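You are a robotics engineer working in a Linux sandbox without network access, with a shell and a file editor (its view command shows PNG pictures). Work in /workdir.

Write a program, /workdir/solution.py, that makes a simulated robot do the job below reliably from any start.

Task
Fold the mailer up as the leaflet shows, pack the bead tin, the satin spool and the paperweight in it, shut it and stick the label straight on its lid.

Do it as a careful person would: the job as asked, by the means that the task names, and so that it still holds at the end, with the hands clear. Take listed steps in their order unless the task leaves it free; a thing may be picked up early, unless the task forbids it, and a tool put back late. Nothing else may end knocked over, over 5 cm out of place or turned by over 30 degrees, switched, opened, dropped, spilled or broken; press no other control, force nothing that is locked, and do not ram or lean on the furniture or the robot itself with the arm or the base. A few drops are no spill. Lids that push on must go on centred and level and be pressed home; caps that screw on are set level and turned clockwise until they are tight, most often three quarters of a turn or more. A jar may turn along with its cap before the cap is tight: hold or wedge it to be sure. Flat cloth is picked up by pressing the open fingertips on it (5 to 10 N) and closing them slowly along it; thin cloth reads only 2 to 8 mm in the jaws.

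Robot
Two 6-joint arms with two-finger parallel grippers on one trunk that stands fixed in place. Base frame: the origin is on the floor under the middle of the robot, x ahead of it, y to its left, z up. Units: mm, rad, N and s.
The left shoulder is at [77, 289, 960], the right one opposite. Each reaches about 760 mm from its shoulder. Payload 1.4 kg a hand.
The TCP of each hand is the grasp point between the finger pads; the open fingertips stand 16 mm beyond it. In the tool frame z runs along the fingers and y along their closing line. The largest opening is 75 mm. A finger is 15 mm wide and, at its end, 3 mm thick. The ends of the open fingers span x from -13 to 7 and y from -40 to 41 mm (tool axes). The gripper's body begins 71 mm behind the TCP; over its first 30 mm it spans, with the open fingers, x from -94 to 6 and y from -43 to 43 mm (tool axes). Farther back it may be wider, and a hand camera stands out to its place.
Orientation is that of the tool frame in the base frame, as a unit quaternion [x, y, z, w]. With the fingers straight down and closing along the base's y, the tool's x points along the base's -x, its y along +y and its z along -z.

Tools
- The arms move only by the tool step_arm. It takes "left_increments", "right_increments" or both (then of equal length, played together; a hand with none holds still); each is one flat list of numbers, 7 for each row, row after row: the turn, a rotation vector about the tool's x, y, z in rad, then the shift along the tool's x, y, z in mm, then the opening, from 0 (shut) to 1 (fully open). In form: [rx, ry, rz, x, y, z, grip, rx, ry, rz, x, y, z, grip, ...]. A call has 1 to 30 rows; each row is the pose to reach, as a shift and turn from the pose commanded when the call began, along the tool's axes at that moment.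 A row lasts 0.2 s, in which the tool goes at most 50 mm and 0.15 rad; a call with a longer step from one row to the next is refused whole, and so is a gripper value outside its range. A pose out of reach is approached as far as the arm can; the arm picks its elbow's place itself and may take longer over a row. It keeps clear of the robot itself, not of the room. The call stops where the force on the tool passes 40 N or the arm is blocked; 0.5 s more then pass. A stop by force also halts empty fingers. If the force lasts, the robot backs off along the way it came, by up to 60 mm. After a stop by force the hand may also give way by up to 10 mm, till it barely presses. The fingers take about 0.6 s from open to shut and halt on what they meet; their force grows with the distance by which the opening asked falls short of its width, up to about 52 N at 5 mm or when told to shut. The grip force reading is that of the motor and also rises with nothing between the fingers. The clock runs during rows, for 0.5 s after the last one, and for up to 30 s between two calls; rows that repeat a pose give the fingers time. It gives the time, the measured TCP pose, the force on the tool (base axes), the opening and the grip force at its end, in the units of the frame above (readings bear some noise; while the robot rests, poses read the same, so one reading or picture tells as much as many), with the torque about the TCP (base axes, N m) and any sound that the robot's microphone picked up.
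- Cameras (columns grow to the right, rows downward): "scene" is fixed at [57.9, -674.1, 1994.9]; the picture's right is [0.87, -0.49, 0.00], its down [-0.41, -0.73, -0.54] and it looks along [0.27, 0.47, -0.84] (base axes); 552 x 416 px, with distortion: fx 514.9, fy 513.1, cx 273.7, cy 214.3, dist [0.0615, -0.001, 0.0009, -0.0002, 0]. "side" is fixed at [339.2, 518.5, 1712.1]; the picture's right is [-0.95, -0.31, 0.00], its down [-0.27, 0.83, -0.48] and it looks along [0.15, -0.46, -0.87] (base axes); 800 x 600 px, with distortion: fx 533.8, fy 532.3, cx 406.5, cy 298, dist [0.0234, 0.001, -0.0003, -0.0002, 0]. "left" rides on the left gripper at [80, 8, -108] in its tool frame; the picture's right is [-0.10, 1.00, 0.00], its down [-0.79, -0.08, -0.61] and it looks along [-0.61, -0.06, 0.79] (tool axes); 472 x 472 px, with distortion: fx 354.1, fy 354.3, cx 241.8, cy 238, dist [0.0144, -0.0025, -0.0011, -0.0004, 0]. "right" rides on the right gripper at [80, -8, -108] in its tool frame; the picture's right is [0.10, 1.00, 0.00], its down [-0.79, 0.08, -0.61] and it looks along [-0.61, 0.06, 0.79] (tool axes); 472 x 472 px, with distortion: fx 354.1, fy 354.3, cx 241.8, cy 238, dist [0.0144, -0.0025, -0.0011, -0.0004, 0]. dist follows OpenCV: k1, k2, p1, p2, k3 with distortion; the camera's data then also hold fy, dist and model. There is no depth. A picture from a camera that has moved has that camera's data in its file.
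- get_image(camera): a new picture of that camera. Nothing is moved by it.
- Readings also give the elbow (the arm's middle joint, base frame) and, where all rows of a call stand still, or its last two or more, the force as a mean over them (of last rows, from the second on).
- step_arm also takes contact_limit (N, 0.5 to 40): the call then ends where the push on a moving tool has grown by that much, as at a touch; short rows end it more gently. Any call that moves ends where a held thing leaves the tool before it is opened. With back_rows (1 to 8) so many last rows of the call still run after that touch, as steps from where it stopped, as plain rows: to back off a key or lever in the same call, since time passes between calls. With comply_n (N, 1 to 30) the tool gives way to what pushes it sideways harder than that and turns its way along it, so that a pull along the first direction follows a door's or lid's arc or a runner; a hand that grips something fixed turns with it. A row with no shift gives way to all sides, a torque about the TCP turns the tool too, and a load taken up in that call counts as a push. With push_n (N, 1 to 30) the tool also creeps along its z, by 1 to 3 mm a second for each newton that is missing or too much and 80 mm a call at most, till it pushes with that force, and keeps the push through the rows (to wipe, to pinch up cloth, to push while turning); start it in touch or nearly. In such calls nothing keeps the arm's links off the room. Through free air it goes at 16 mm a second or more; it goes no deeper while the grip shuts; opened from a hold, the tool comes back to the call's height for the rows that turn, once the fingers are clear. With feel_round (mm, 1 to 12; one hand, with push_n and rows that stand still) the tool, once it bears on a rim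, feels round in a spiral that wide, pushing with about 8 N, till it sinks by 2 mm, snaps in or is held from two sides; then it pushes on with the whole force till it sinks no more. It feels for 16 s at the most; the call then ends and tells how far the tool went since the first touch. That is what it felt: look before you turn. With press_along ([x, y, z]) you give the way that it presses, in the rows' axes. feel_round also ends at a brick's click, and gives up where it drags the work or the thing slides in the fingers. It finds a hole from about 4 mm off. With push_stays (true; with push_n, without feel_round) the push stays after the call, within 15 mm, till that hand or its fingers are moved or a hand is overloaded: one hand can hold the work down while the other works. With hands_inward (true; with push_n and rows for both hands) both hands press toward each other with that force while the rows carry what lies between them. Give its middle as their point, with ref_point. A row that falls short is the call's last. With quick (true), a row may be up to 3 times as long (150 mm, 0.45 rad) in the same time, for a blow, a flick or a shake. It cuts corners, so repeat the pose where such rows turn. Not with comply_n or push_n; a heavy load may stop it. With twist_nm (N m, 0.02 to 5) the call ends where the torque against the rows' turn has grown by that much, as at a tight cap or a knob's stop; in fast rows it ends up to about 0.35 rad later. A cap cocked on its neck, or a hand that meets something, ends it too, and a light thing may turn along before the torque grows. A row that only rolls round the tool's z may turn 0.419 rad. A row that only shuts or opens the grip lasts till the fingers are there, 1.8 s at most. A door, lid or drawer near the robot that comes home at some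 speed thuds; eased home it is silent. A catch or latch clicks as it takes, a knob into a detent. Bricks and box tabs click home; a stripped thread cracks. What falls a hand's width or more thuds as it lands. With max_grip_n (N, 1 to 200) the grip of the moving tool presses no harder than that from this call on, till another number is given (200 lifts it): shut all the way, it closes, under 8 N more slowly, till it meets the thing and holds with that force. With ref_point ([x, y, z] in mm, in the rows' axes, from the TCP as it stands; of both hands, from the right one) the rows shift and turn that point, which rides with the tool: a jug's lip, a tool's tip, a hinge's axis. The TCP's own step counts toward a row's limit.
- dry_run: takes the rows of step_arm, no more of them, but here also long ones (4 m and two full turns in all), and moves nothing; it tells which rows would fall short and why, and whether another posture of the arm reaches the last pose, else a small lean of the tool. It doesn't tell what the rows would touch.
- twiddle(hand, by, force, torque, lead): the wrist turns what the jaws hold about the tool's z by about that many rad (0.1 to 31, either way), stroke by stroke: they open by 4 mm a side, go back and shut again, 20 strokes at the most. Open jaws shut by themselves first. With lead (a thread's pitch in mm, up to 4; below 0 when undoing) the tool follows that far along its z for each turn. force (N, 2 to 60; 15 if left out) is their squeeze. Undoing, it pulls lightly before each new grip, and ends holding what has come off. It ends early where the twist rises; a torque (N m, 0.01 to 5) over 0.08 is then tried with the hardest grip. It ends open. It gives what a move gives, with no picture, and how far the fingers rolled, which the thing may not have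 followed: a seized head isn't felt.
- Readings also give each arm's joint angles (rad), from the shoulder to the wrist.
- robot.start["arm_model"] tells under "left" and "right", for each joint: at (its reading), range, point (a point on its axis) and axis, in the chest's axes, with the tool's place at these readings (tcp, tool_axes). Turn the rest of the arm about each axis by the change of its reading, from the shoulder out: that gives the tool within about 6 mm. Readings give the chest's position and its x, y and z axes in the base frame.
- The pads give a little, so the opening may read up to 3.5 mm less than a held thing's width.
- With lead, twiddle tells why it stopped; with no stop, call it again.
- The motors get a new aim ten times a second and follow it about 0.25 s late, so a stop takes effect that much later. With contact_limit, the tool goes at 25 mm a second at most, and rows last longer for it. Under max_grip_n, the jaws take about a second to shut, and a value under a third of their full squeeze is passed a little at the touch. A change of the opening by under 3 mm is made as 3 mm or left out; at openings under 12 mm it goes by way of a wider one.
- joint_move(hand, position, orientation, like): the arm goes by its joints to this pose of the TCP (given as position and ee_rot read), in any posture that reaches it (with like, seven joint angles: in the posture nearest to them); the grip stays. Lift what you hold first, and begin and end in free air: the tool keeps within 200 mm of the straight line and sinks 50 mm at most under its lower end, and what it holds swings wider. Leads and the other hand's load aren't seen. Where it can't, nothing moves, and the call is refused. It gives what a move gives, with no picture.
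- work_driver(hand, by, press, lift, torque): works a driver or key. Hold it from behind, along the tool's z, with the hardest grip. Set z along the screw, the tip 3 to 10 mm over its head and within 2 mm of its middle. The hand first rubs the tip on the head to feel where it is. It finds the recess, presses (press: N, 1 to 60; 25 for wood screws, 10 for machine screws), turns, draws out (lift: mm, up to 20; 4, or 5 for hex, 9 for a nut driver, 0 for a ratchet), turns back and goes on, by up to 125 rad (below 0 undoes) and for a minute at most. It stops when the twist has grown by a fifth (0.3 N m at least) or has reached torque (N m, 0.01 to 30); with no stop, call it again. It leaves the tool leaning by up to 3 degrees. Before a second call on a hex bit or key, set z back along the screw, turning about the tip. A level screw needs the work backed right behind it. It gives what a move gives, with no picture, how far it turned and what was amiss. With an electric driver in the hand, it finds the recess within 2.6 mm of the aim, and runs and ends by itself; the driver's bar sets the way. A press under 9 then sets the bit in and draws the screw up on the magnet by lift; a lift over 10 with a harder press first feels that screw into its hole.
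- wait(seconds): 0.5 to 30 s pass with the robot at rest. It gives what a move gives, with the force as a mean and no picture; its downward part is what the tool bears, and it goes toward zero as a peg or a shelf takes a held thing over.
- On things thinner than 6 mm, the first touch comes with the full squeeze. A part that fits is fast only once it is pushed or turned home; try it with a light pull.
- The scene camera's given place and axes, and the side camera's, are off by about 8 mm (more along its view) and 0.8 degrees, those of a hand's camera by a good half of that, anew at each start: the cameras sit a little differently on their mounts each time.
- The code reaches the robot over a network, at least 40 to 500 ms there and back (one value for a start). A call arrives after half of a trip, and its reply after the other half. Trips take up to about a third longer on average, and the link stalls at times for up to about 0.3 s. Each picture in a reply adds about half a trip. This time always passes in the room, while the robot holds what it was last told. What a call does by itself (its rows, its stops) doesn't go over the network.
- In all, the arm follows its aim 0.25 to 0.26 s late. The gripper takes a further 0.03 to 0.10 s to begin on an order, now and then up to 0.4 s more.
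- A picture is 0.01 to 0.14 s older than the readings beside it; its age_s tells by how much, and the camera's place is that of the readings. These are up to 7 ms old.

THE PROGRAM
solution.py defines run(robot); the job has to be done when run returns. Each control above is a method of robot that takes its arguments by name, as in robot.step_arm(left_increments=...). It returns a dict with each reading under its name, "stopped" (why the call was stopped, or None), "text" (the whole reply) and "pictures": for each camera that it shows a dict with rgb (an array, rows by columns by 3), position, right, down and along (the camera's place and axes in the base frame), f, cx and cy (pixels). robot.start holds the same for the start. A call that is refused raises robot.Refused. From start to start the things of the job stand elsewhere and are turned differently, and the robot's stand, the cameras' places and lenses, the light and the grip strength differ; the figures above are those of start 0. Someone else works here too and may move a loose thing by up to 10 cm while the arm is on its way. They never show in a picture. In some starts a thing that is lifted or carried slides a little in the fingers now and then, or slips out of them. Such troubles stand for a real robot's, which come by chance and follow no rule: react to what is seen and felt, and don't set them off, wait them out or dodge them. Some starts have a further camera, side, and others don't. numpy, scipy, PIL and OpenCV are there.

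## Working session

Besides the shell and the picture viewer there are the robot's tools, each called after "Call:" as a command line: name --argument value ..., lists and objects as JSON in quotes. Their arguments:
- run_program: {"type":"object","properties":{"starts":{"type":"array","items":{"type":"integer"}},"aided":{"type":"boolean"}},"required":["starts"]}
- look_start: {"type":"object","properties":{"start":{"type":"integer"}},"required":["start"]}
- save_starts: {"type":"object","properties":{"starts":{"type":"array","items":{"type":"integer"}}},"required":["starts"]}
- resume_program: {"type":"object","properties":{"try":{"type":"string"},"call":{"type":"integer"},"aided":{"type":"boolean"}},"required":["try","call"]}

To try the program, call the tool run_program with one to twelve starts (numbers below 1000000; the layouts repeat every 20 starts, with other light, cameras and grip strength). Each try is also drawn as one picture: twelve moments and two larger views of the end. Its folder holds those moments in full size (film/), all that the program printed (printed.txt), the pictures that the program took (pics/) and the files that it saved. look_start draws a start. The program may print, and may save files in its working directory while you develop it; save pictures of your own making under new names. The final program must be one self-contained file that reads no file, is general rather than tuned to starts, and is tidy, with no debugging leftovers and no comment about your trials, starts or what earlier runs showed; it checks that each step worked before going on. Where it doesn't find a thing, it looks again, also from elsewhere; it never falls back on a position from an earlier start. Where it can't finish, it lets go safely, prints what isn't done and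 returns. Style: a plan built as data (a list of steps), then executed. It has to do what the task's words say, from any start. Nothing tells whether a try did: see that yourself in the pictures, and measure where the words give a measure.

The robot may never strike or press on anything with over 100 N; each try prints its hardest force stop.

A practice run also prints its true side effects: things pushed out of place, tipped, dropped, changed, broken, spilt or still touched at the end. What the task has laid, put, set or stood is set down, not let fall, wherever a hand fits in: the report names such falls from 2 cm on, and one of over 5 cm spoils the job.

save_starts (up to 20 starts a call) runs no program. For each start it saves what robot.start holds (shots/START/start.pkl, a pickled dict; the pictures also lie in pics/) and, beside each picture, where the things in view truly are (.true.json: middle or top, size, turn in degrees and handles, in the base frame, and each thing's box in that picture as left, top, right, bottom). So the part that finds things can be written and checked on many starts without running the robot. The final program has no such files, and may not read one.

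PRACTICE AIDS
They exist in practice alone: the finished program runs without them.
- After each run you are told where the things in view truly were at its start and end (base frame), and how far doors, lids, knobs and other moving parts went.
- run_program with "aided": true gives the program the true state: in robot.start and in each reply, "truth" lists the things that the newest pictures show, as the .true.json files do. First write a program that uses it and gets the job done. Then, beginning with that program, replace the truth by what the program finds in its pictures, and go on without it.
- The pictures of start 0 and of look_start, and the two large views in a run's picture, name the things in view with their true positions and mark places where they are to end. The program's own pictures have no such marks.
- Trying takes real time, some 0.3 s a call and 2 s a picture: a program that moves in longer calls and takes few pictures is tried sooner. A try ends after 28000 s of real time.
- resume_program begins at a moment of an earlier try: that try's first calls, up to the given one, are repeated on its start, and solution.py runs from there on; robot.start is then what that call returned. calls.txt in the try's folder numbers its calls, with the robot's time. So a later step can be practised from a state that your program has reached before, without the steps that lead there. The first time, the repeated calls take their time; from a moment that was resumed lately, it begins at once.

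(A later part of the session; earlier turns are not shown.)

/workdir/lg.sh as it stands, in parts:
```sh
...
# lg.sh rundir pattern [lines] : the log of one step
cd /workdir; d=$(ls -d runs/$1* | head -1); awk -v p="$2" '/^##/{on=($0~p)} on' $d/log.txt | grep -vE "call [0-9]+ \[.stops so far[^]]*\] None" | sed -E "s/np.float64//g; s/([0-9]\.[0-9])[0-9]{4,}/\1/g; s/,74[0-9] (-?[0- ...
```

```bash
cd /workdir; sed -n 201,400p src/60_fold.py; cat src/70_pack.py src/75_lid.py
```

```text
        back = np.linspace(peak, rest - short, 3 + int((peak - rest) / 14))[1:]
        return [(a, np.clip((a - start) / (peak_for(start) - start), 0, 1)) for a in up] + [(a, max(0, (a - rest) / (peak - rest))) for a in back]

    def lift_keys(self, name, along, length, R, peak):
        """Catch a flat panel's far edge with a fingertip, lift it till it takes a set, and let it down again."""
        key, lift = partial(self.catch_key, name, along, length, R), strength(name) / length
        keys = [key(0, 5, 30), key(0, 5, 5), key(0, 5), key(0, 5, 0, 0, 4), key(0, 0, 0, 11, 4), key(0, 0, 0, 11, 4)]
        for a in np.arange(0, peak + 1, 7):
            keys.append(key(a, 0, 0, np.interp(a, (0, 7, 30, 60), (9, 8, 5.5, 2.5)), 0, lift * min(1, a / 14)))
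            keys[-1].holds, keys[-1].peak = a == 21, a == peak
        rest = rest_after(peak)
        return keys + [key(a, 0, 0, 2) for a in np.linspace(peak, rest, 4)[1:]] + [key(rest), key(rest, 7)]

    def around(self, keys, away):
        """A stroke with its way in from above and its way out."""
        return [keys[0].shifted(away + 30 * Z), keys[0].shifted(away), *keys, keys[-1].shifted(away), keys[-1].shifted(away + 30 * Z)]

    def astride(self, name, spot, R, angles, opening=0.0, force=(0, 0, 0)):
        """The Key with the pads either side of a panel's spot. R is given in the flat blank's frame."""
        panel = panel_poses(self.box, {**self.angles, **angles})[name]
        return Key(panel * Pose(vec(*spot, CARD / 2) - R @ PAD, R), opening, Press(panel.R @ force, PAD), angles)

    def ear_keys(self, ear, tilt):
        """Catch a flat ear's edge so that it takes a set, get the outer finger under it, and lift it to a tilt."""
        (x, y), crease, start, keys = np.sign(PANELS[ear][1]), self.crease(ear), self.angles[ear], []
        if start < 10:
            start, keys = 8, self.lift_keys(ear, 11 * x * y, 50.4, turn(Y, 10) @ hand(-90 * y), 28)
            keys[10].peak = False
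        for t in np.linspace(0, 1, 6):
            a, R = start - 8 + t * (tilt + 8 - start), turn(Y, 10 + t * (80 - tilt)) @ hand(-90 * y)
            spot = CREASES[ear]((47 - 12 * t, (11 - 18 * t) * x * y, 0))[:2]
            keys += self.touch_keys(ear, spot, (crease.R @ R)[None], 24, np.sign(R[0, 1]), {ear: a}, min(1, 2 * t) * strength(ear))
            if len(keys) == 1:
                keys = self.around(keys, 4 * crease.R[:, 0])[:3]
        return keys

    def scoop_keys(self, ear, tilt, roll, peak):
        """Slide the outer finger in under a lifted back ear, and lift the back wall with it."""
        y, axis, low = np.sign(PANELS[ear][1][1]), self.crease("back wall"), self.angles["back wall"]
        keys = self.ear_keys(ear, tilt) if low < 8 else []
        R = self.crease(ear).R @ turn(Y, 90 - tilt) @ hand(-90 * y)
        place, corner = self.box((98, y * (EAR_Y + 4), 2.7 * cosd(tilt))), vec(0, -12 * np.sign(R[2, 1]), 0)
        keys += [Key(Pose(place - R @ corner, R), 24, Press(-push * y * self.box.R[:, 1], corner), {ear: tilt}) for push in (2, 4)]
        for a, load in self.to_and_fro(0, peak)[1:]:
            raised, rolled = hinge(axis.p, -axis.R[:, 1], a), turn(-axis.R[:, 1], roll * a) @ R
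            force = load * strength("back wall") / 40 * raised.R @ self.box.R @ vec(0, -0.8 * y, 1)
            keys.append(Key(Pose(raised(place) - rolled @ corner, rolled), 24, Press(force, corner), {"back wall": a, ear: tilt}))
            keys[-1].peak = a == peak
        return keys + [keys[-1].backed(50)]

    def handle_keys(self, ear, tilt, spins, peak):
        """Pinch a lifted front ear, raise the front wall by it, and leave the ear flat again."""
        y, low, keys, gone = np.sign(PANELS[ear][1][1]), self.angles["front wall"], self.ear_keys(ear, tilt), 0

        def pinch(a, e, spin, load=0.0, opening=0.0):
            R = CREASES[ear].R @ turn(Y, 90) @ hand(-90 * y) @ turn(Y, -spin)
            force = turn(X, -y * e) @ Z * load * strength("front wall") / 41
            return self.astride(ear, (-95, y * 112), R, {"front wall": a, ear: e}, opening, force)

        near = pinch(low, tilt, spins[0], opening=14)
        keys += [near.shifted(near.pose.R[:, 1] * 5 * np.sign(near.pose.R[2, 1]))] + [pinch(low, tilt, spins[0])] * 4
        for a, load in self.to_and_fro(low, peak, -4)[1:]:
            gone = max(gone, (a - low) / (peak - low))
            keys.append(pinch(a, tilt - (tilt + 12) * gone ** 1.5, np.interp(gone, (0, 1), spins), load))
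            keys[-1].peak = a == peak
        free = pinch(a, 0, spins[1], opening=20)
        return keys + [pinch(a, 0, spins[1]), free, free, free.backed(45)]

    def start_wall(self, end):
        """Raise a flat wall part way by one of its ears."""
        ears, x = [f"{arm.name} {end} ear" for arm in self.arms], 1 if end == "back" else -1
        if end == "back":
            strokes = [partial(self.scoop_keys, tilt=tilt, roll=roll, peak=76) for tilt in (38, 32, 45) for roll in (0.6, 0.52, 0.45)]
        else:
            strokes = [partial(self.handle_keys, tilt=tilt, spins=spins, peak=100) for tilt in (48, 58) for spins in product((20, 0), (45, 60, 75, 30))]
        return self.stroke([(arm, stroke(ear)) for stroke in strokes for arm, ear in zip(self.arms, ears)], ears + [end + " wall"],
                           [(x * u, v) for u in (35, 22, 10, -10) for v in (-70, -45, -20, 0, 20, 45, 70)], 16)

    def flap_spots(self):
        return [(x, s * y) for x in (-15, 15) for y in (40, 130, 160, 185) for s in (-1, 1)]

    def wall_stroke(self, end):
        """How far to fold a wall and how long to hold it there. Folded ears would meet the floor beyond the upright."""
        return (95, 0) if max(self.angles[f"{side} {end} ear"] for side in SIDES) > 45 else ({"front": 152, "back": 170}[end], 13)

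    def raise_front(self):
        (peak, dwell), places = self.wall_stroke("front"), [(arm, "front wall", (-101, y)) for arm in self.arms for y in (-28, 28)]
        return self.push(places, "front wall", peak, self.flap_spots(), ((24, 1), (24, -1)), dwell=dwell, down=20)

    def lift_back(self):
        """Push at the tuck flap, as long as the lid hangs over the back wall."""
        places = [(arm, "lid", (x, arm.side * 55)) for arm in self.arms for x in (238, 250)]
        return self.push(places, "back wall", 122, self.flap_spots(), bends=lambda a, load: {"lid": self.angles["lid"] + 8 * load}, also=["tuck"])

    def raise_back(self):
        """Push at the lid's root. The lid comes to lie on the front wall, which bends it back."""
        def bends(a, load):
            root, front = HALF_X + WALL * cosd(a), self.angles["front wall"]
            over = np.degrees(np.arctan2(WALL * (sind(front) - sind(a)) + 3, -HALF_X - WALL * cosd(front) - root)) % 360
            return {"lid": min(self.angles["lid"], over - a) if a > 120 else self.angles["lid"]}

        peak, dwell = self.wall_stroke("back")
        places = [(arm, "lid", (x, arm.side * y)) for arm in self.arms for x, y in ((130, 62), (142, 62), (130, 40))]
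        return self.push(places, "back wall", peak, self.flap_spots(), bends=bends, also=["left lid wing", "right lid wing"], dwell=dwell, down=18)

    def fold_ear(self, ear):
        """Push at the ear's foot, where that does not tip its wall."""
        x, y = np.sign(PANELS[ear][1])
        return self.push([(arm, ear, (x * 63, y * 127)) for arm in self.arms], ear, 150, self.flap_spots(), dwell=4 if self.angles[ear] < 60 else 25, down=12)

    def flap_angles(self, side, outer, rolled):
        return {side + " outer wall": outer, side + " wall top": rolled / 2, side + " inner wall": rolled / 2}

    def start_side(self, side):
        """Catch a side flap's far edge and crease its inner wall."""
        s, inner = 1 if side == "left" else -1, side + " inner wall"
        strokes = [self.lift_keys(inner, along, 61.4, turn(Y, 10) @ hand(-90 * s), 77) for along in (0, -12, 12)]
        return self.stroke([(getattr(self, side), keys + [keys[-1].backed(45)]) for keys in strokes], [inner], self.flap_spots(), 16)

    def roll_keys(self, side, x, pitch):
        """Push a side flap up and over with the inner finger, and bring it down towards the outer one. A flap that has been
        rolled before and has sprung up again is stood upright by the outer finger."""
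        s, inner, outer = 1 if side == "left" else -1, side + " inner wall", side + " outer wall"
        low, bent, crease = self.angles[outer], self.angles[inner] + self.angles[side + " wall top"], self.crease(outer)
        states = [(low, bent - 10, 0), (low, bent, 0), (low, bent + 10, 0.5)] + [(a, bent + 22, 1) for a in np.linspace(low + 2, 91, 3 + int((91 - low) / 9))]
        again = bent > 75
        keys = []
        for a, b, load in states * (not again) + [(91, b, 1) for b in np.arange(172, bent + (-6 if again else 26), -8)[::-1]]:
            lean = np.interp(a + b, (45, 120, 195, 245), (34, 20, 18, 0))
            R = crease.R @ turn(Y, lean) @ hand(-90 * s) @ turn(Y, np.interp(a, (5, 70), (0, -pitch)))
            finger = -np.sign((crease.R.T @ R)[0, 1])
            spot = np.interp(a, (5, 70), (x / 2, x)), s * np.interp(a + b, (40, 70, 140, 185, 215, 270), (207, 198, 198, 207, 207, 192))
            key, = self.touch_keys(inner, spot, R[None], 0, finger, self.flap_angles(side, a, b), load * strength(outer), outer if a < 91 else inner)
            tip, reach = key.pose.p, (0.5 - crease.inv()(key.pose.p)[0]) / cosd(lean)
            key.opening = np.interp(a + b, (70, 140), (14, 60)) if a < 91 else min(72, reach + np.interp(b, (80, 100), (15, 0)))
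            key.press.at[1] += key.opening / 2 * finger
            key.pose.p = tip - R @ vec(0, key.opening / 2 * finger, 0)
            if a == 91:
                key.press.force = key.press.force * Z - 2.3 * crease.R[:, 0]
            keys.append(key)
        if again:
            keys = [Key(hinge(crease.p, crease.R[:, 1], 91 - a) * keys[0].pose, keys[0].opening, angles=self.flap_angles(side, a, bent))
                    for a in np.arange(low - 6, 88, 8)] + keys
        keys[-1].peak = True
        free = Key(keys[-1].pose.shifted(3 * crease.R[:, 0]), 26, angles=keys[-1].angles)
        return [keys[0].backed(35), keys[0].backed(15)] + keys + [free, free.shifted(45 * Z - 25 * free.pose.R[:, 2])]

    def nibble(self, arm):
        """Pinch a rolled side till its tabs are over their slots, wipe down it, and ease off so that they can sink in."""
        for opening, force, count in ((0.0, 0, 12), (0.0, 8, 4), (8.5, 8, 10), (8.5, 0, 3), (11.0, 0, 7), (14.0, 0, 6)):
            try:
                self.move(arm, opening, Press(-force * Z), *[arm.goal if force else Pose(arm.pose.p, arm.goal.R)] * count)
            except Slipped:
                pass
            show(self, 'nib %d %d ff%.1f' % (opening, force, self.reply[arm.name + '_finger_force']), arm)

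    def roll_side(self, side):
        self.done.discard(side + " tabs")
        return self.stroke([(getattr(self, side), self.roll_keys(side, x, pitch)) for x in (-18, -26, -10) for pitch in (20, 26, 32)],
                           [f"{side} {name}" for name in ("inner wall", "wall top", "outer wall", "front ear", "back ear")], "front wall", 8, self.nibble)

    def seat(self, side):
        """Press on a rolled side, so that its tabs go all the way into their slots."""
        def press():
            at = self.reach(arm, key); show(self, 'seat', arm)
            self.move(arm, *[stop for force in (6, 12, 18, 18) for stop in (Press(-force * Z), *[at.pose] * 5)]); show(self, 'seated', arm)
            self.unpin(arm, at); show(self, 'off')
            self.leave(arm)
            self.done.add(side + " tabs")

        keys = [(arm, Key(self.box * Pose((x, SIDES[side] * 82, WALL + CARD + 1), hand(yaw) @ turn(X, lean)), 0), abs(lean) / 5 + abs(x) / 10)
                for arm in self.arms for x in (0, -15, -28) for yaw in (-90, -70, 70, 90) for lean in (-12, 0, 12)]
        cost, arm, key = self.best_key(keys, [f"{side} {name}" for name in ("wall top", "inner wall", "outer wall", "front ear", "back ear")])
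        return cost, press

    # ------------------------------------------------------------ packing

    def grasp_key(self, name):
        """The Key in which the right hand takes a thing by its sides, leaning so that it will fit into the mailer."""
        item = self.items[name]
        keys = [(self.right, Key(Pose(item.p - 12 * Z, hand(yaw) @ STOOP), OPENING), abs(yaw - 90 - self.box.yaw) / 60)
                for yaw in wrap(item.yaw + np.arange(0, 360, 90 if name == "paperweight" else 15))]
        return self.best_key(keys, [name, "board"])[2]

    def see_item(self, name, near):
        self.settle()
        return find_solid(self.view("right"), name, ITEMS[name], ITEM, near, range(-45, 45, 10) if name == "paperweight" else [0])

    def pick(self, name):
        """Go over a thing, and look till it is where the hand is headed for. Then lift it."""
        arm = self.right
        self.find_items(self.cameras)
        for _ in range(4):
            before = self.items[name]
            self.travel(arm, self.grasp_key(name).backed(60).pose, OPENING)
            self.note_item(name, self.see_item(name, before))
            if np.linalg.norm(self.items[name].p - before.p) < 10 and abs(wrap(self.items[name].yaw - before.yaw, 90)) < 15:
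                break
        key = self.reach(arm, self.grasp_key(name)); show(self, 'at', arm)
        self.move(arm, 0.0, *[key.pose] * 7, max_grip_n=20); show(self, 'grip', arm)
        if not 42 < arm.opening < 54:
            raise Failed(f"the fingers have not got the {name} squarely")
        arm.load = 28.0
        del self.things[name]
        self.move(arm, key.pose.shifted(70 * Z), step=12); show(self, 'up', arm)

    def pack(self, name, y, layer):
        """Take a thing from the board and set it down in the mailer."""
        def put():
            self.pick(name)
            self.travel(arm, over)
            near, width = place.shifted(12 * Z), arm.opening
            self.move(arm, rim, near, near, step=8); show(self, 'over', arm)
            down = place.shifted(near.p - arm.pose.p)
            self.move(arm, down, down.shifted(-3 * Z), down.shifted(-3 * Z), step=3); show(self, 'down', arm)
            arm.load = 0.0
            self.move(arm, width + 9, *[arm.goal] * 3, down.shifted(rim.p - place.p), over, OPENING, over, over, step=10, max_grip_n=200); show(self, 'out', arm)
            self.done.add(name); items_in_box(self)
            self.leave(arm)

        arm, place = self.right, self.box * Pose((-2, y, CARD + ITEM * layer + 6), hand(90) @ STOOP)
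        rim, over = place.shifted((64 - ITEM * layer) * Z), place.shifted(self.box.R @ vec(-10, 0, 82 - ITEM * layer))
        room = self.rate(arm, [Key(pose, 56) for pose in (place, place.towards(rim, 0.5), rim, over)], ["floor"])
        LOG('  place', room)
        return 16 - min(16, room[0]), put

    # ------------------------------------------------------------ shutting

    def fold_tuck(self):
        places = [(arm, "tuck", (267, arm.side * y)) for arm in self.arms for y in (0, 25)]
        return self.push(places, "tuck", 130, "lid", ((24, 1), (24, -1), (0, 0)), down=3)

    def fold_wing(self, side):
        """Push at the wing's foot, where that does not tip the lid."""
        s, wing = 1 if side == "left" else -1, side + " lid wing"
        places = [(getattr(self, side), wing, (x, s * y)) for x, y in ((150, 114), (156, 119))]
        return self.push(places, wing, 171, "front wall", ((24, 1), (24, -1), (0, 0)), lambda a, load: {"lid": self.angles["lid"] + load * np.interp(a, (20, 100, 150), (6, 0, -2))}, dwell=1 if self.angles[wing] < 60 else 8, down=6)

    def shut_keys(self, y, yaw):
        """Take the fold between lid and tuck flap in the open jaws, swing it down so that the flap passes inside the front
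        wall, and then press the lid home with the rear finger."""
        low, bent, tucked, keys = self.angles["lid"], self.angles["tuck"], 118, []
        states = [(low, a, 12, 0) for a in np.linspace(bent - 10, tucked, 6)]
        states += [(a, tucked, np.interp(a, (15, 55), (12, 20)), 0) for a in np.linspace(low, 70, 3 + int((70 - low) / 6))[1:]]
        states += [(70, 105, 14, 4), (70, 105, 8, 8), (70, 105, 3, 14), (71, 104, 0, 24), (74, 102, 0, 24), (78, 100, 0, 24), (84, 95, 0, 24), (90, 90, 0, 24), (92, 90, 0, 24)]
        for lid, tuck, lean, wider in states:
            poses = panel_poses(self.box, {**self.angles, "lid": lid, "tuck": tuck})
            R = self.box.R @ turn(Y, -lean) @ hand(yaw)
            back, on_lid, on_tuck = R[:, 1] * np.sign(R[:, 1] @ self.box.R[:, 0]), poses["lid"].R[:, 2], poses["tuck"].R[:, 2]
            if not wider:
                front = poses["tuck"]((221.5 + 42, y, 0))
                opening = max((front - poses["lid"].p) @ on_lid / -(back @ on_lid), (poses["lid"]((222.5, y, 0)) - front) @ back)
                opening += np.interp(tuck, (95, tucked), (6, 0))
                rear, grasp = front + opening * back, (poses["lid"].inv()(front + opening * back), opening)
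                bending = max(0, tuck - bent) / (peak_for(bent) - bent) * strength("tuck") / 42
                force = bending * on_tuck + np.interp(lid - low, (0, 10, 50), (0, 3, 4)) * on_lid
            else:
                rear, opening = poses["lid"](grasp[0]), min(72, grasp[1] + wider)
                force = np.interp(lid, (70, 84, 92), (3.5, 5, 10)) * on_lid
            keys.append(Key(Pose(rear - opening / 2 * back, R), opening, Press(force), {"lid": lid, "tuck": tuck}))
            keys[-1].firm = lid == 70 and not wider
        keys[-3].peak = True
        return [keys[0].backed(20)] + keys + [keys[-1].backed(5), keys[-1].backed(50)]

    def shut(self):
        def close():
            self.stirred = {"lid", "tuck", "left lid wing", "right lid wing"}
            self.travel(arm, keys[0].pose, keys[0].opening)
            off = self.track(arm, keys[1:-4])
            self.follow(arm, [key.aimed(off) for key in keys[-4:-2] + keys[-3:-2] * 4]); show(self, 'pressed', arm)
            self.follow(arm, keys[-2:], step=7); show(self, 'off')
            self.angles.update(lid=90, tuck=90)
            self.leave(arm)

        options = [(arm, self.shut_keys(y * arm.side, yaw)) for arm in self.arms for y in (0, 15) for yaw in (-90, 90)]
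        costs = [16 - min(16, self.rate(arm, keys, ["lid", "tuck"])[0]) for arm, keys in options]
        LOG('  shut', np.round(costs))
        arm, keys = options[int(np.argmin(costs))]
        return min(costs), close
```

```bash
cd /workdir; cat src/78_label.py src/80_plan.py src/90_run.py; cat dev/help.py dev/e1.py dev/e2.py
```

```text
    # ------------------------------------------------------------ labelling

    def label_key(self):
        """How well, and in what Key, the left hand can take the label by its free end and lay it on the lid."""
        arm, lid = self.left, self.box * Pose((0, 0, WALL + CARD))
        grips = [Pose((-15 - 13 * cosd(pitch), 0, 13 * sind(pitch)), turn(Y, pitch - 90) @ hand(yaw) @ turn(Y, spin))
                 for pitch in (20, 27, 34, 41, 48) for yaw in (-90, 90) for spin in range(-60, 61, 15)]
        rows, joints = self.key_rows(arm, [Key(lid * grip.shifted(d), 0) for d in ((-40, 0, 12), (0, 0, 0), (12, 0, 45), (12, 0, 85)) for grip in grips])
        later = np.min([100 * joints, *self.room(arm, rows, touching=LID_PANELS).values()], axis=0).reshape(4, -1).min(axis=0)
        later = np.minimum(later, 100 * arm.posture([self.items["label"] * grip.shifted((20, 0, 85)) for grip in grips])[1])
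        options = [(arm, Key(self.items["label"] * grip, 56), -12 * grip.R[2, 2] + 8 * abs(grip.R[1, 2]) + 2 * max(0, 8 - room)) for grip, room in zip(grips, later)]
        return self.best_key(options, ["feeder"])[::2]

    def peel(self):
        """Pinch the label's free end and lift it off its feeder. Tells where the fingertips hold it."""
        self.find_feeder(self.cameras)
        arm, label, key = self.left, self.items["label"], self.label_key()[1]
        grip = label.inv() * key.pose
        key = self.reach(arm, key); show(self, 'at', arm); zoom(self, 'at', label.p)
        self.move(arm, 0.0, *[key.pose] * 6); show(self, 'shut', arm); zoom(self, 'shut', label.p)
        LOG('  held', label.inv()(arm.pose.p), grip.p, grip.R[:, 2])
        self.move(arm, key.pose.shifted(label.R @ vec(8, 0, 40)), key.pose.shifted(label.R @ vec(20, 0, 85)), step=4); show(self, 'up', arm); zoom(self, 'up', label.p)
        return grip

    def dab_key(self, x, arms):
        """How well, by which hand and in what Key two fingertips can best bear on the lid."""
        keys = [(arm, Key(self.box * Pose((x, 0, WALL + CARD + 6 * abs(R[2, 0])), R), 30), 5 * (1 + R[2, 2]) + abs(yaw) / 30)
                for arm in arms for yaw in (-90, -45, 0, 45, 90) for lean in (0, 15, -15, 30, -30) for R in [hand(yaw) @ turn(Y, lean)]]
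        return self.best_key(keys, ["lid"])

    def lay(self, grip):
        """Set the label's far end on the lid, let the rest down after it, and hold it there while the left hand lets go."""
        def at(a, up=0):
            return self.box * grip.shifted((60 - 60 * cosd(a), 0, WALL + CARD + up + 60 * sind(a)))

        arm, slope = self.left, np.degrees(np.arccos(abs(grip.R[2, 1]))) + 7
        arm.load = 55.0
        self.travel(arm, at(slope, 45))
        arm.load = 0.0
        self.move(arm, *[at(slope, 12)] * 2, step=5); show(self, 'over', arm); zoom(self, 'over', self.box((0, 0, 65)))
        off = at(slope, 12).p - arm.pose.p
        self.move(arm, *[at(a).shifted(off) for a in (*np.linspace(slope, 0, 5), 0)], step=3); show(self, 'lay', arm); zoom(self, 'lay', self.box((0, 0, 65)), 110, 'right', *self.fixed)
        pin = self.dab_key(18, [self.right])[2]
        self.pin(self.right, pin, 8); show(self, 'pin', self.right); zoom(self, 'pin', self.box((0, 0, 65)))
        here = arm.goal
        self.move(arm, 14, *[here] * 4, *[here.shifted(self.box.R @ vec(-d, 0, 4 + d / 5)) for d in (15, 40)], step=3); show(self, 'out', arm); zoom(self, 'out', self.box((0, 0, 65)))
        self.leave(arm)
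        self.unpin(self.right, pin)
        self.leave(self.right)
        self.done.add("label")

    def lay_label(self):
        return self.label_key()[0], lambda: self.lay(self.peel())

    def press_label(self):
        def dab():
            for x in (30, 0, -30):
                self.pin(arm, key.shifted(x * self.box.R[:, 0]), 10); show(self, 'dab', arm)
                self.unpin(arm, key)
            self.leave(arm); zoom(self, 'end', self.box((0, 0, 65)))
            self.done.add("label pressed")

        cost, arm, key = self.dab_key(0, self.arms)
        return cost, dab

    # ------------------------------------------------------------ working through the plan

    def near(self, place):
        off = self.box.p - place.p
        return abs(off[0]) < 15 and abs(off[1]) < 45 and abs(wrap(self.box.yaw - place.yaw)) < 8

    def attempt(self, step):
        """Slide the mailer to the first of the step's places that leaves the hands room, and do the step."""
        here, options, first = self.box, [], self.tries[step.name] // 2
        for i in range(len(step.places)):
            place = self.free_place(*step.places[(first + i) % len(step.places)])
            self.box = here if self.near(place) else place
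            options.append((*step.way(self), place))
            self.box = here
            LOG('  option', place.p[:2], round(place.yaw), round(options[-1][0], 1))
            if options[-1][0] <= step.fair:
                break
        cost, action, place = min(options, key=lambda option: option[0]) if options else (*step.way(self), None)
        if place and not self.near(place):
            for _ in range(3):
                if not self.near(place):
                    self.shift(place)
                    self.look()
            cost, action = step.way(self)
        if cost > 60:
            raise Failed("the hands have no room for it")
        action()

    def work(self, steps):
        """Do each step till it is seen to be done, having made good what it needs."""
        for step in steps:
            while not step.done(self, self.tries[step.name]):
                if self.tries[step.name] >= step.tries:
                    raise Unfinished(f"could not {step.name}")
                self.work(step.needs)
                LOG('##', step.name, self.tries[step.name], 'call', self.robot.n)
                try:
                    self.attempt(step)
                except (Failed, self.robot.Refused) as trouble:
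                    print(f"{step.name}: {trouble}"); LOG('!! ', step.name, trouble)
                    self.let_go()
                self.tries[step.name] += 1
                if "set up" in self.done:
                    self.look()

    def rolled(self, side):
        return self.angles[side + " wall top"] + self.angles[side + " inner wall"]

    def locked(self, side):
        return self.angles[side + " outer wall"] >= 82 and self.rolled(side) >= 165


# ---------------------------------------------------------------- the plan

# done(job, tries) tells whether the step has worked; way(job) gives how tight it is and the action. places are those
# (x, y, yaw) that the mailer may be slid to for it, fair is the tightness at which a place is taken without more ado.
Step = namedtuple("Step", "name done way places fair needs tries", defaults=((), 12, (), 5))

ASKEW = [(370, 40, -25), (345, 40, -25), (400, 40, 0), (370, 40, 25)]
SQUARE = {"right": [(383, 200, 0), (365, 200, -10), (400, 200, 10), (383, 40, 0)],
          "left": [(385, -20, 0), (385, -100, 0), (365, -60, -10), (400, -60, 10)]}
NEAR = [(360, 40, 0), (380, 40, -12), (380, 40, 12)]
PACKING = [(360, 70, -28), (345, 40, -35), (375, 40, -15)]
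LABELLING = [(385, 100, -25), (385, 100, -40), (385, 100, 0), (385, 100, 20)]


def bent(panel, angle):
    """Card springs back, so a little less is asked for after each try."""
    return lambda job, tries: job.angles[panel] >= angle - 2 * tries


def noted(what):
    return lambda job, tries: what in job.done


def ear_steps(places, *sides):
    return [Step(f"fold in the {ear}", bent(ear, 80), partial(Job.fold_ear, ear=ear), places, 20)
            for end in ("back", "front") for side in sides for ear in [f"{side} {end} ear"]]


def side_steps(side):
    places = SQUARE[side]
    start = Step(f"crease the {side} side", lambda job, tries: job.rolled(side) >= 25 - tries, partial(Job.start_side, side=side), places, 22)
    walls = [Step("square the front wall", bent("front wall", 86), Job.raise_front, places, 30),
             Step("square the back wall", bent("back wall", 86), Job.raise_back, places, 45)]
    roll = Step(f"roll the {side} side", lambda job, tries: job.locked(side), partial(Job.roll_side, side=side), places, 16,
                [start, *ear_steps(places, side), *walls])
    return [roll, Step(f"lock the {side} tabs", lambda job, tries: job.locked(side) and side + " tabs" in job.done,
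                       partial(Job.seat, side=side), places, 20, [roll])]


FLAPS = [Step("fold the tuck flap", bent("tuck", 62), Job.fold_tuck, NEAR, 30),
         *[Step(f"fold the {side} wing", bent(side + " lid wing", 88), partial(Job.fold_wing, side=side), NEAR, 20) for side in SIDES]]
PLAN = [Step("find the things", noted("set up"), Job.set_up, tries=3),
        Step("start the back wall", bent("back wall", 22), partial(Job.start_wall, end="back"), ASKEW),
        Step("start the front wall", bent("front wall", 30), partial(Job.start_wall, end="front"), ASKEW),
        Step("raise the front wall", bent("front wall", 86), Job.raise_front, ASKEW),
        Step("lift the back wall", bent("back wall", 52), Job.lift_back, ASKEW),
        Step("raise the back wall", bent("back wall", 86), Job.raise_back, ASKEW),
        *ear_steps(SQUARE["right"], "right", "left"), *side_steps("right"), *side_steps("left"),
        *[Step(f"pack the {name}", noted(name), partial(Job.pack, name=name, y=y, layer=layer), PACKING, 20)
          for name, y, layer in (("paperweight", 33, 0), ("satin spool", -33, 0), ("bead tin", 33, 1))],
        *FLAPS,
        Step("shut the lid", bent("lid", 86), Job.shut, LABELLING, 14, FLAPS),
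        Step("lay the label on the lid", noted("label"), Job.lay_label, LABELLING, 24),
        Step("press the label on", noted("label pressed"), Job.press_label)]


def run(robot):
    job = Job(robot)
    for i, step in enumerate(PLAN):
        try:
            job.work([step])
        except (Unfinished, Failed, robot.Refused) as trouble:
            job.let_go()
            print(f"Stopped: {trouble}. Not done: {'; '.join(step.name for step in PLAN[i:])}.")
            return
    print("The mailer is folded, packed, shut and labelled.")


import pickle, os, base64, zlib, traceback
np.set_printoptions(precision=1, suppress=True, linewidth=200)
RESUME = None
PARTS = 3
def LOG(*a):
    print(*a, file=open('log.txt', 'a'))
class Proxy:
    def __init__(s, r, n=0):
        s.r, s.n, s.start, s.Refused = r, n, r.start, r.Refused; s.mark = 0; s.truth = {}; s.fresh = set(); s.note(r.start); s.npic = 0
    def note(s, r):
        if 'truth' in r:
            s.fresh = {t['name'] for t in r['truth']}
            for t in r['truth']: s.truth[t['name']] = dict(t, seen=s.n)
    def __getattr__(s, k):
        def f(*a, **kw):
            r = getattr(s.r, k)(*a, **kw); s.n += 1; s.note(r)
            if k == 'get_image': s.lastpic = r
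            if 'text' in r:
                odd = [l for l in r['text'].split('\n') if l and not l.startswith(('t:', 'left_', 'right_', 'chest', 'left joints', 'right joints', 'taken', 'stops so far'))]
                if odd or r.get('stopped'): LOG('   call', s.n, odd, r.get('stopped'))
            return r
        return f
def _plain(o):
    if isinstance(o, Pose): return ('__pose', o.p, o.R)
    if isinstance(o, Camera): return None
    if isinstance(o, Slab): return ('__slab', _plain(vars(o)))
    if isinstance(o, dict): return {k: _plain(v) for k, v in o.items() if not isinstance(k, Arm)}
    if isinstance(o, list): return [_plain(v) for v in o]
    return o
def _rich(o):
    if isinstance(o, tuple) and len(o) == 2 and isinstance(o[0], str) and o[0] == '__slab':
        b = Slab.__new__(Slab); vars(b).update(_rich(o[1])); return b
    if isinstance(o, tuple) and len(o) == 3 and isinstance(o[0], str) and o[0] == '__pose': return Pose(o[1], o[2])
    if isinstance(o, dict): return {k: _rich(v) for k, v in o.items()}
    if isinstance(o, list): return [_rich(v) for v in o]
    return o
def state(j):
    return dict(n=j.robot.n, job=_plain({k: v for k, v in vars(j).items() if k not in ('robot', 'reply', 'left', 'right', 'arms')}), arms=[_plain(vars(a)) for a in j.arms])
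def ckpt(j, name):
    pickle.dump(state(j), open(f'ck_{name}.pkl', 'wb')); LOG('== ckpt', name, 'call', j.robot.n, 't', j.reply['t'])
def load_state(j, S):
    j.arms = []
    for d in S['arms']:
        a = Arm.__new__(Arm); a.wrench = np.zeros(6); a.load = 0.0; vars(a).update(_rich(d)); j.arms.append(a)
    j.angles = dict.fromkeys(PANELS, 0.0); j.things = {}; j.down = 0; j.middle = 80
    j.left, j.right = j.arms; vars(j).update(_rich(S['job']))
def begin(robot):
    if RESUME is None:
        j = Job(Proxy(robot)); j.resumed = False; return j
    S = pickle.loads(zlib.decompress(base64.b64decode(RESUME)))
    j = Job.__new__(Job); j.robot = Proxy(robot, S['n']); load_state(j, S); j.resumed = True
    j.reply = robot.start if 't' in robot.start else {'t': 0}
    return j
SHORT = {'left': 'L', 'right': 'R', 'front': 'f', 'back': 'b', 'wall': 'w', 'ear': 'e', 'outer': 'o', 'inner': 'i', 'top': 't', 'lid': 'lid', 'wing': 'wg'}
def hinges(j):
    T = j.robot.truth
    if 'mailer' not in T: return ''
    m = T['mailer']
    return "M%.0f,%.0f,%.0f" % tuple(m['centre']) + f" {m['yaw']+90:.0f} t{m['tilt']} " + ' '.join(''.join(SHORT.get(w, w) for w in n.split()[1:]) + f"={t['now']:.1f}" for n, t in T.items() if 'now' in t and n in j.robot.fresh and changed(n, t['now']))
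_was = {}
def changed(n, v):
    if abs(v - _was.get(n, 0)) < .9: return False
    _was[n] = v; return True
def show(j, tag, *arms):
    if tag == 'off': j.robot.mark = j.robot.n
    s = ''
    for a in arms:
        B = j.box.inv(); s += f" {a.name[0]} at{B(a.pose.p)} err{B.R @ (a.pose.p - a.goal.p)} felt{B.R @ a.felt} op{a.opening}"
    LOG(f'{j.robot.n} {tag}{s} | {hinges(j)}'.replace('[ ', '[').replace('  ', ' '))
def snap(j, tag, *names):
    out = []
    for n in names or ('side',):
        c = j.picture(n); im = c.rgb
        if n in j.fixed:
            u, v = c.at(j.fixed[n]).project(j.box((30, 0, 50))); r = c.focal[0] * 260 / np.linalg.norm(j.fixed[n].p - j.box.p); k = 236 / r
            im = cv2.warpAffine(im, np.array([[k, 0, 236 - k * u], [0, k, 236 - k * v]]), (472, 472), flags=cv2.INTER_CUBIC)
        cv2.imwrite(f's{j.robot.n:03d}_{tag}_{n}.png', im[..., ::-1]); out.append(c)
    LOG(f'{j.robot.n} snap {tag} | {hinges(j)}')
    return out
def run(robot):
    j = begin(robot)
    try:
        experiment(j)
    except Exception:
        LOG(traceback.format_exc()[-900:]); print('EXC')
def tru(j, name):
    return j.robot.truth['mailer ' + name]['now']
def sync(j):
    """box pose from the truth (the model's frame is off the true one by a fixed pose)"""
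    m = j.robot.truth['mailer']; T = flat(*m['centre'][:2], m['yaw'] + 90)
    if not hasattr(j, 'off'): j.off = j.box * T.inv()
    j.box = j.off * T
    for n, t in j.robot.truth.items():
        if 'now' in t and t['seen'] >= j.robot.mark: j.angles[n[7:].replace(' flap', '').replace('lid tuck','tuck')] = t['now']
def slide_to(j, x, y, yaw):
    for _ in range(3):
        sync(j); T = j.off * flat(x, y, yaw); D = j.box.inv() * T
        if np.linalg.norm(D.p) < 12 and abs(D.yaw) < 4: break
        j.slide(T)
        if MOCK: break
    sync(j)
MOCK = False
LAYOUTS = [([473, 375, -3], [479, -275, -8]), ([316, 414, -6], [378, -198, 14]), ([380, 499, 4], [388, -188, 157]), ([433, 442, -23], [382, -226, 15]), ([407, 473, -7], [390, -173, 14]), ([422, 376, -17], [450, -258, 9]), ([467, 346, -11], [420, -302, 3]), ([371, 490, 2], [297, -200, -4]), ([314, 480, -26], [359, -187, -12]), ([464, 511, -30], [463, -103, 0]), ([373, 363, 13], [370, -294, 8]), ([374, 392, -7], [361, -253, 2]), ([413, 430, 10], [455, -244, 155]), ([498, 459, -29], [474, -177, 18]), ([408, 413, -17], [398, -209, 16]), ([474, 324, 5], [427, -343, 0]), ([389, 331, 23], [328, -302, 4]), ([381, 425, 34], [303, -222, -16]), ([432, 378, -24], [430, -289, 3]), ([338, 528, -5], [374, -119, 7])]
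def true_things(j, n):
    f, b = LAYOUTS[n % 20]; off = getattr(j, 'off', Pose())
    j.things = dict(feeder=block(off * flat(*f), 62, 62, 76), board=block(off * flat(*b), 130, 60, 28))
def pname(n): return n[7:].replace(' flap', '')
def sync(j):
    m = j.robot.truth['mailer']; T = flat(*m['centre'][:2], m['yaw'] + 90)
    if not hasattr(j, 'off'): j.off = j.box * T.inv()
    j.box = j.off * T
    seen = {pname(n): t for n, t in j.robot.truth.items() if 'now' in t and t['seen'] >= j.robot.mark}
    for n, t in seen.items(): j.angles[n] = t['now']
    def up(n): return [] if n == 'floor' else [n] + up(PANELS[n][0])
    miss = sorted({p for n in seen for p in up(n)} - set(seen))
    if miss:
        def f(v):
            P = panel_poses(T, {**j.angles, **dict(zip(miss, v))}); out = [(v - [j.angles[k] for k in miss]) * .05]
            for n, t in seen.items():
                o = np.array(PANELS[n][3]); out.append(P[n]((*(o.min(0) + o.max(0)) / 2, 1.1)) - t['centre'])
            return np.concatenate(out)
        j.angles.update(zip(miss, least_squares(f, [j.angles[k] for k in miss], loss='soft_l1').x))
    LOG('  state', ' '.join(''.join(SHORT.get(w, w) for w in n.split()) + f"={a:.0f}" + '?' * (n not in seen) for n, a in j.angles.items() if abs(a) > 3))
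def S(j,tag,ck=False,**mock):
    snap(j,tag); sync(j)
    if MOCK: j.angles.update({k.replace('_',' '):v for k,v in mock.items()})
    if ck: ckpt(j,tag)
DEEP=False
def adopt(j, n):
    j.robot.n = n
    if not MOCK: j.read(j.robot.start)
    for a in j.arms:
        if not MOCK: a.sent, a.aim, a.grip = a.tcp, a.q.copy(), a.opening / 75
        a.wrench = np.zeros(6)

def true_items(j):
    T = j.robot.truth
    if MOCK: T = {t['name']: t for t in __import__('json').load(open('/workdir/shots/14/pics/000_scene.true.json'))['things']}
    j.items = {n: j.off * flat(*T[n]['centre'][:2], T[n]['yaw'], T[n]['foot_top_z'][1]) for n in ('bead tin', 'satin spool', 'paperweight', 'label') if n in T}
def items_in_box(j):
    T = j.robot.truth
    if not MOCK: LOG('  items', [(n, j.box.inv()(j.off(T[n]['centre'])), T[n]['yaw'], T[n]['tilt']) for n in ('bead tin', 'satin spool', 'paperweight', 'label') if n in j.robot.fresh])
def zoom(j, tag, at, r=110, *names):
    for n in names or ('side',):
        c = j.picture(n); u, v = c.at(j.fixed[n]).project(at); k = 236 / (c.focal[0] * r / np.linalg.norm(j.fixed[n].p - at))
        cv2.imwrite(f's{j.robot.n:03d}_{tag}_{n}.png', cv2.warpAffine(c.rgb, np.array([[k, 0, 236 - k * u], [0, k, 236 - k * v]]), (472, 472), flags=cv2.INTER_CUBIC)[..., ::-1])
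    label_state(j, tag)
def label_state(j, tag):
    if not MOCK and 'label' in j.robot.fresh:
        t = j.robot.truth['label']; LOG('  label', tag, {k: v for k, v in t.items() if k not in ('name', 'box', 'seen')}, 'in box', j.box.inv()(j.off(t['centre'])), round(t['yaw'] + 90 + j.off.yaw - j.box.yaw, 1))
def look(j, arm, target, d, pitch, yaw):
    R = hand(yaw) @ turn(Y, pitch); M = arm.true_mount()
    j.travel(arm, Pose(np.array(target, float) - R @ (M.p + d * M.R[:, 2]), R), 75); j.settle()

# ---- final-architecture helpers
JOB = None
PARTS = 99
def solid_error(name, pose):
    T = JOB.robot.truth if JOB else {}
    if name not in T or not hasattr(JOB, 'off'): return ''
    t = T[name]; P = JOB.off.inv() * pose
    return 'err', P.p[:2] - t['centre'][:2], round(wrap(P.yaw - t['yaw'], 90), 1)
def true_state(j):
    k = copy.copy(j); k.angles = dict(j.angles); sync(k); j.off = k.off
    return k.box, k.angles
TRUST = True
SEE = getattr(Job, 'estimate', None)
def dev_estimate(j, cameras):
    aided = 'mailer' in j.robot.truth
    j.looks = getattr(j, 'looks', 0) + 1
    D = dict(prior=state(j), cams=[(n, j.robot.n - len(cameras) + 1 + i, c.pose.p, c.pose.R) for i, (n, c) in enumerate(zip(('left', 'right', *j.fixed), cameras))])
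    if aided:
        j.robot.mark = j.robot.n - len(cameras) + 1
        box, angles = true_state(j); D.update(box=(box.p, box.R), angles=angles, truth=j.robot.truth, mark=j.robot.mark)
    if not MOCK: pickle.dump(D, open(f'look_{j.looks:02d}.pkl', 'wb'))
    if SEE and not MOCK and not (aided and TRUST == 2):
        SEE(j, cameras)
        if aided:
            d = box.inv() * j.box; LOG('  seen', d.p[:2], round(d.yaw, 1), ' '.join(''.join(SHORT.get(w, w) for w in n.split()) + f"{j.angles[n] - a:+.0f}" for n, a in angles.items() if abs(j.angles[n] - a) > 2.5))
        else: LOG('  state', ' '.join(''.join(SHORT.get(w, w) for w in n.split()) + f"={a:.0f}" for n, a in j.angles.items() if abs(a) > 3))
    if aided and TRUST: j.box, j.angles = box, angles
    if MOCK: mock_effects(j)
    LOG(f'  look {j.looks} call {j.robot.n} box', j.box.p[:2], round(j.box.yaw), 'cpu', round(__import__('time').process_time()), __import__('time').strftime('%M:%S'))
    st = j.stirred; j.stirred = set(); pickle.dump(state(j), open(f'ck_{j.looks}.pkl', 'wb')); j.stirred = st
Job.estimate = dev_estimate
def mock_effects(j):
    A = j.angles
    for n in j.stirred - {'floor'}:
        if n in ('front wall', 'back wall') and A[n] > 80: A[n] = 90
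        if 'ear' in n and A[n] < 60: A[n] = 0
        if 'ear' in n and A[n] > 60: A[n] = 86
    if 'lid' in j.stirred and A['lid'] < 80: A['lid'] = 0
_find_blank = Job.find_blank
def dev_find_blank(j):
    out = _find_blank(j)
    if 'mailer' in j.robot.truth:
        m = j.robot.truth['mailer']; j.off = j.box * flat(*m['centre'][:2], m['yaw'] + 90).inv(); LOG(' off', j.off(m['centre']) - m['centre'], round(j.off.yaw, 1))
    return out
Job.find_blank = dev_find_blank
def zoom(j, tag, at, r=110, *names):
    if MOCK or not ZOOM: return
    for n in names or [list(j.fixed)[-1]]:
        c = j.view(n); u, v = c.project(at); k = 236 / (c.focal[0] * r / np.linalg.norm(c.pose.p - at))
        cv2.imwrite(f's{j.robot.n:03d}_{tag}_{n}.png', cv2.warpAffine(c.rgb, np.array([[k, 0, 236 - k * u], [0, k, 236 - k * v]]), (472, 472), flags=cv2.INTER_CUBIC)[..., ::-1])
    label_state(j, tag)
ZOOM = True
def whole(j, until=None):
    global JOB
    JOB = j
    j.stage = getattr(j, 'stage', 0); j.tries = Counter(j.tries)
    if j.resumed: j.cameras = j.views()
    for j.stage in range(j.stage, len(PLAN)):
        if PLAN[j.stage].name == until: break
        try: j.work([PLAN[j.stage]])
        except (Unfinished, Failed) as e:
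            LOG('STOP', e); print('STOP', e); j.let_go(); return
    LOG('END cpu', round(__import__('time').process_time())); print('END', sum(j.tries.values()), 'tries', j.reply['t'])

def experiment(j):
    whole(j)

def experiment(j):
    whole(j, "start the back wall")
```

```bash
cd /workdir; ls runs | tail -12; for d in $(ls -d runs/08[0-5]*); do echo == $d; grep -E "nib|seat|click|## (roll|lock)" $d/log.txt | sed -E "s/np.float64//g; s/\[ +/[/g; s/  +/ /g; s/M[0-9,-]+ -?[0-9]+ t[0-9]+//" | cut -c1-150 | head -24; done
```

```text
083_start0
083_start1
083_start15
083_start17
083_start2
083_start9
084_start0
084_start15
084_start2
084_start9
085_start0
085_start3
== runs/080_start14
== runs/081_start1
== runs/081_start13
== runs/081_start15
== runs/081_start16
== runs/081_start17
== runs/081_start3
== runs/081_start7
== runs/081_start9
== runs/082_start0
== runs/082_start1
== runs/082_start15
== runs/082_start17
== runs/082_start2
== runs/082_start9
== runs/083_start0
== runs/083_start1
== runs/083_start15
== runs/083_start17
== runs/083_start2
== runs/083_start9
== runs/084_start0
## roll the right side 0 call 436
458 nib 0 0 ff35.0 r at[-8.8 -79.6 31.1] err[0.8 -0.6 0.6] felt[-0.1 -0.3 0.8] op17.4 |  Rwt=80.9 Riw=85.3
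459 nib 0 8 ff34.1 r at[-8.8 -77.6 31.4] err[0.9 1.5 0.9] felt[-0.3 -0.6 -6.1] op16.9 |  Riw=86.5
460 nib 8 8 ff52.0 r at[-8.6 -78.3 31.6] err[1.1 0.8 1.1] felt[-0.3 -0.5 -6.2] op15.3 |  Rwt=76.3 Riw=92.5
461 nib 8 0 ff25.3 r at[-9.2 -83.5 32. ] err[-0.7 -5.2 0.4] felt[0.5 0.9 -0.9] op8.8 |  bw=86.2 Rfe=89.6 Rwt=70.1 Riw=110.0 Rbe=89.6
462 nib 11 0 ff0.1 r at[-10.2 -83.9 31. ] err[-1. -0.4 -1. ] felt[0.1 0.2 -0.1] op10.9 |  
463 nib 14 0 ff0.1 r at[-10.4 -84.8 29.9] err[-0.2 -0.8 -1.1] felt[-0.2 0.1 0.3] op13.8 |  Riw=109.1
## lock the right tabs 0 call 474
477 seat l at[0.2 -82.1 67.8] err[0.2 1.1 2. ] felt[0. -0. 0.1] op0.0 |  
478 seated l at[0.8 -84.1 68.9] err[0.7 -0.9 3.1] felt[0. 0.4 -18.7] op0.0 |  Riw=107.9
## roll the left side 0 call 521
## roll the left side 1 call 562
594 nib 0 0 ff51.9 l at[-14.4 83.7 32.6] err[1.6 5.1 1.8] felt[0.1 -1. -1.2] op2.1 |  Lfe=90.1 fw=85.5
595 nib 0 8 ff52.0 l at[-14. 82. 33.] err[1.9 3.5 2.2] felt[0. -0.7 -9.2] op2.1 |  
596 nib 8 8 ff1.1 l at[-21.1 90.1 17.3] err[-5.1 11.6 -13.5] felt[-0.8 0.1 -2.5] op8.6 |  Lfe=78.2
597 nib 8 0 ff0.3 l at[-21.2 91.8 14.3] err[-0.1 1.7 -3. ] felt[-0.6 0.1 1.7] op8.3 |  
598 nib 11 0 ff0.1 l at[-22.3 92.7 12.9] err[-1. 0.9 -1.4] felt[-0.1 -0.1 0.5] op11.2 |  
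599 nib 14 0 ff0.1 l at[-22.4 93.5 12.4] err[-0.1 0.8 -0.6] felt[0.1 -0.4 -0.5] op14.3 |  
## roll the left side 2 call 642
## roll the left side 3 call 662
## roll the left side 4 call 669
== runs/084_start15
== runs/084_start2
## roll the right side 0 call 587
609 nib 0 0 ff51.9 r at[-17.7 -85.9 31.8] err[-0.2 -8. 0. ] felt[0.4 1.2 -0.4] op2.4 |  Rfe=89.9
610 nib 0 8 ff51.6 r at[-17.8 -83.8 32.2] err[-0.4 -5.8 0.5] felt[0.2 0.8 -8. ] op2.4 |  
611 nib 8 8 ff0.4 r at[-24.1 -91. 8.1] err[-6.7 -13. -23.7] felt[-0.5 0.1 -2.6] op8.4 |  Rfe=80.1
612 nib 8 0 ff0.2 r at[-23.6 -91. 6.1] err[0.5 -0. -2. ] felt[0. 0.2 -0.3] op8.4 |  
613 nib 11 0 ff0.1 r at[-23. -91.1 6. ] err[0.6 -0. -0.1] felt[-0.2 0. 0.2] op11.2 |  bw=88.1
614 nib 14 0 ff0.0 r at[-21.4 -88.9 6.1] err[1.6 2.1 0. ] felt[-0.3 -0.1 0. ] op14.4 |  
## lock the right tabs 0 call 624
627 seat l at[-14.9 -82.3 66.3] err[-1.2 -0.2 0.1] felt[0.1 0.1 -0.2] op0.0 |  
## lock the right tabs 1 call 640
643 seat l at[-15.7 -81.6 66.5] err[-0.2 -0.1 0.2] felt[0. 0.1 0.2] op0.0 |  bw=87.1 fw=89.0 Rfe=72.8
644 seated l at[-33.3 -77.5 31.8] err[-17.9 4. -34.5] felt[-1.2 0.3 -1.6] op0.0 |  bw=85.5 fw=90.6 Rfe=49.8
## roll the left side 0 call 748
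784 nib 0 0 ff51.3 l at[-26.5 84.4 30.4] err[-0.3 5.4 0.6] felt[0.7 -1.1 -2. ] op8.4 |  Lwt=70.3 Lfe=89.8 Liw=109.8
785 nib 0 8 ff51.6 l at[-25.3 83.7 30.8] err[0.9 4.7 1. ] felt[0.5 -1. -10. ] op8.4 |  
786 nib 8 8 ff24.1 l at[-32.4 84.8 21.6] err[-6.2 5.7 -8.2] felt[-1.3 0.1 -2.2] op8.8 |  
787 nib 8 0 ff24.3 l at[-33.8 85.6 21.4] err[-1.4 0.8 -0.2] felt[0.7 -0.5 -1.6] op8.8 |  
788 nib 11 0 ff3.8 l at[-32.7 84.7 21.9] err[1.1 -0.9 0.5] felt[0.1 -0. -0.6] op11.6 |  Liw=107.5
789 nib 14 0 ff0.1 l at[-31.4 84.2 23.5] err[1.2 -0.5 1.5] felt[0.5 -0.2 -1.7] op14.4 |  
## lock the left tabs 0 call 799
814 seat l at[0.2 82.2 68.8] err[0.2 0.7 3.4] felt[0.6 0.1 -1.8] op0.0 |  Lbe=-13.4
815 seated l at[1.7 81.5 68.9] err[1.7 0. 3.5] felt[0.3 0.7 -20.8] op0.0 |  bw=64.7 Low=89.6 Liw=105.7
== runs/084_start9
== runs/085_start0
== runs/085_start3
```

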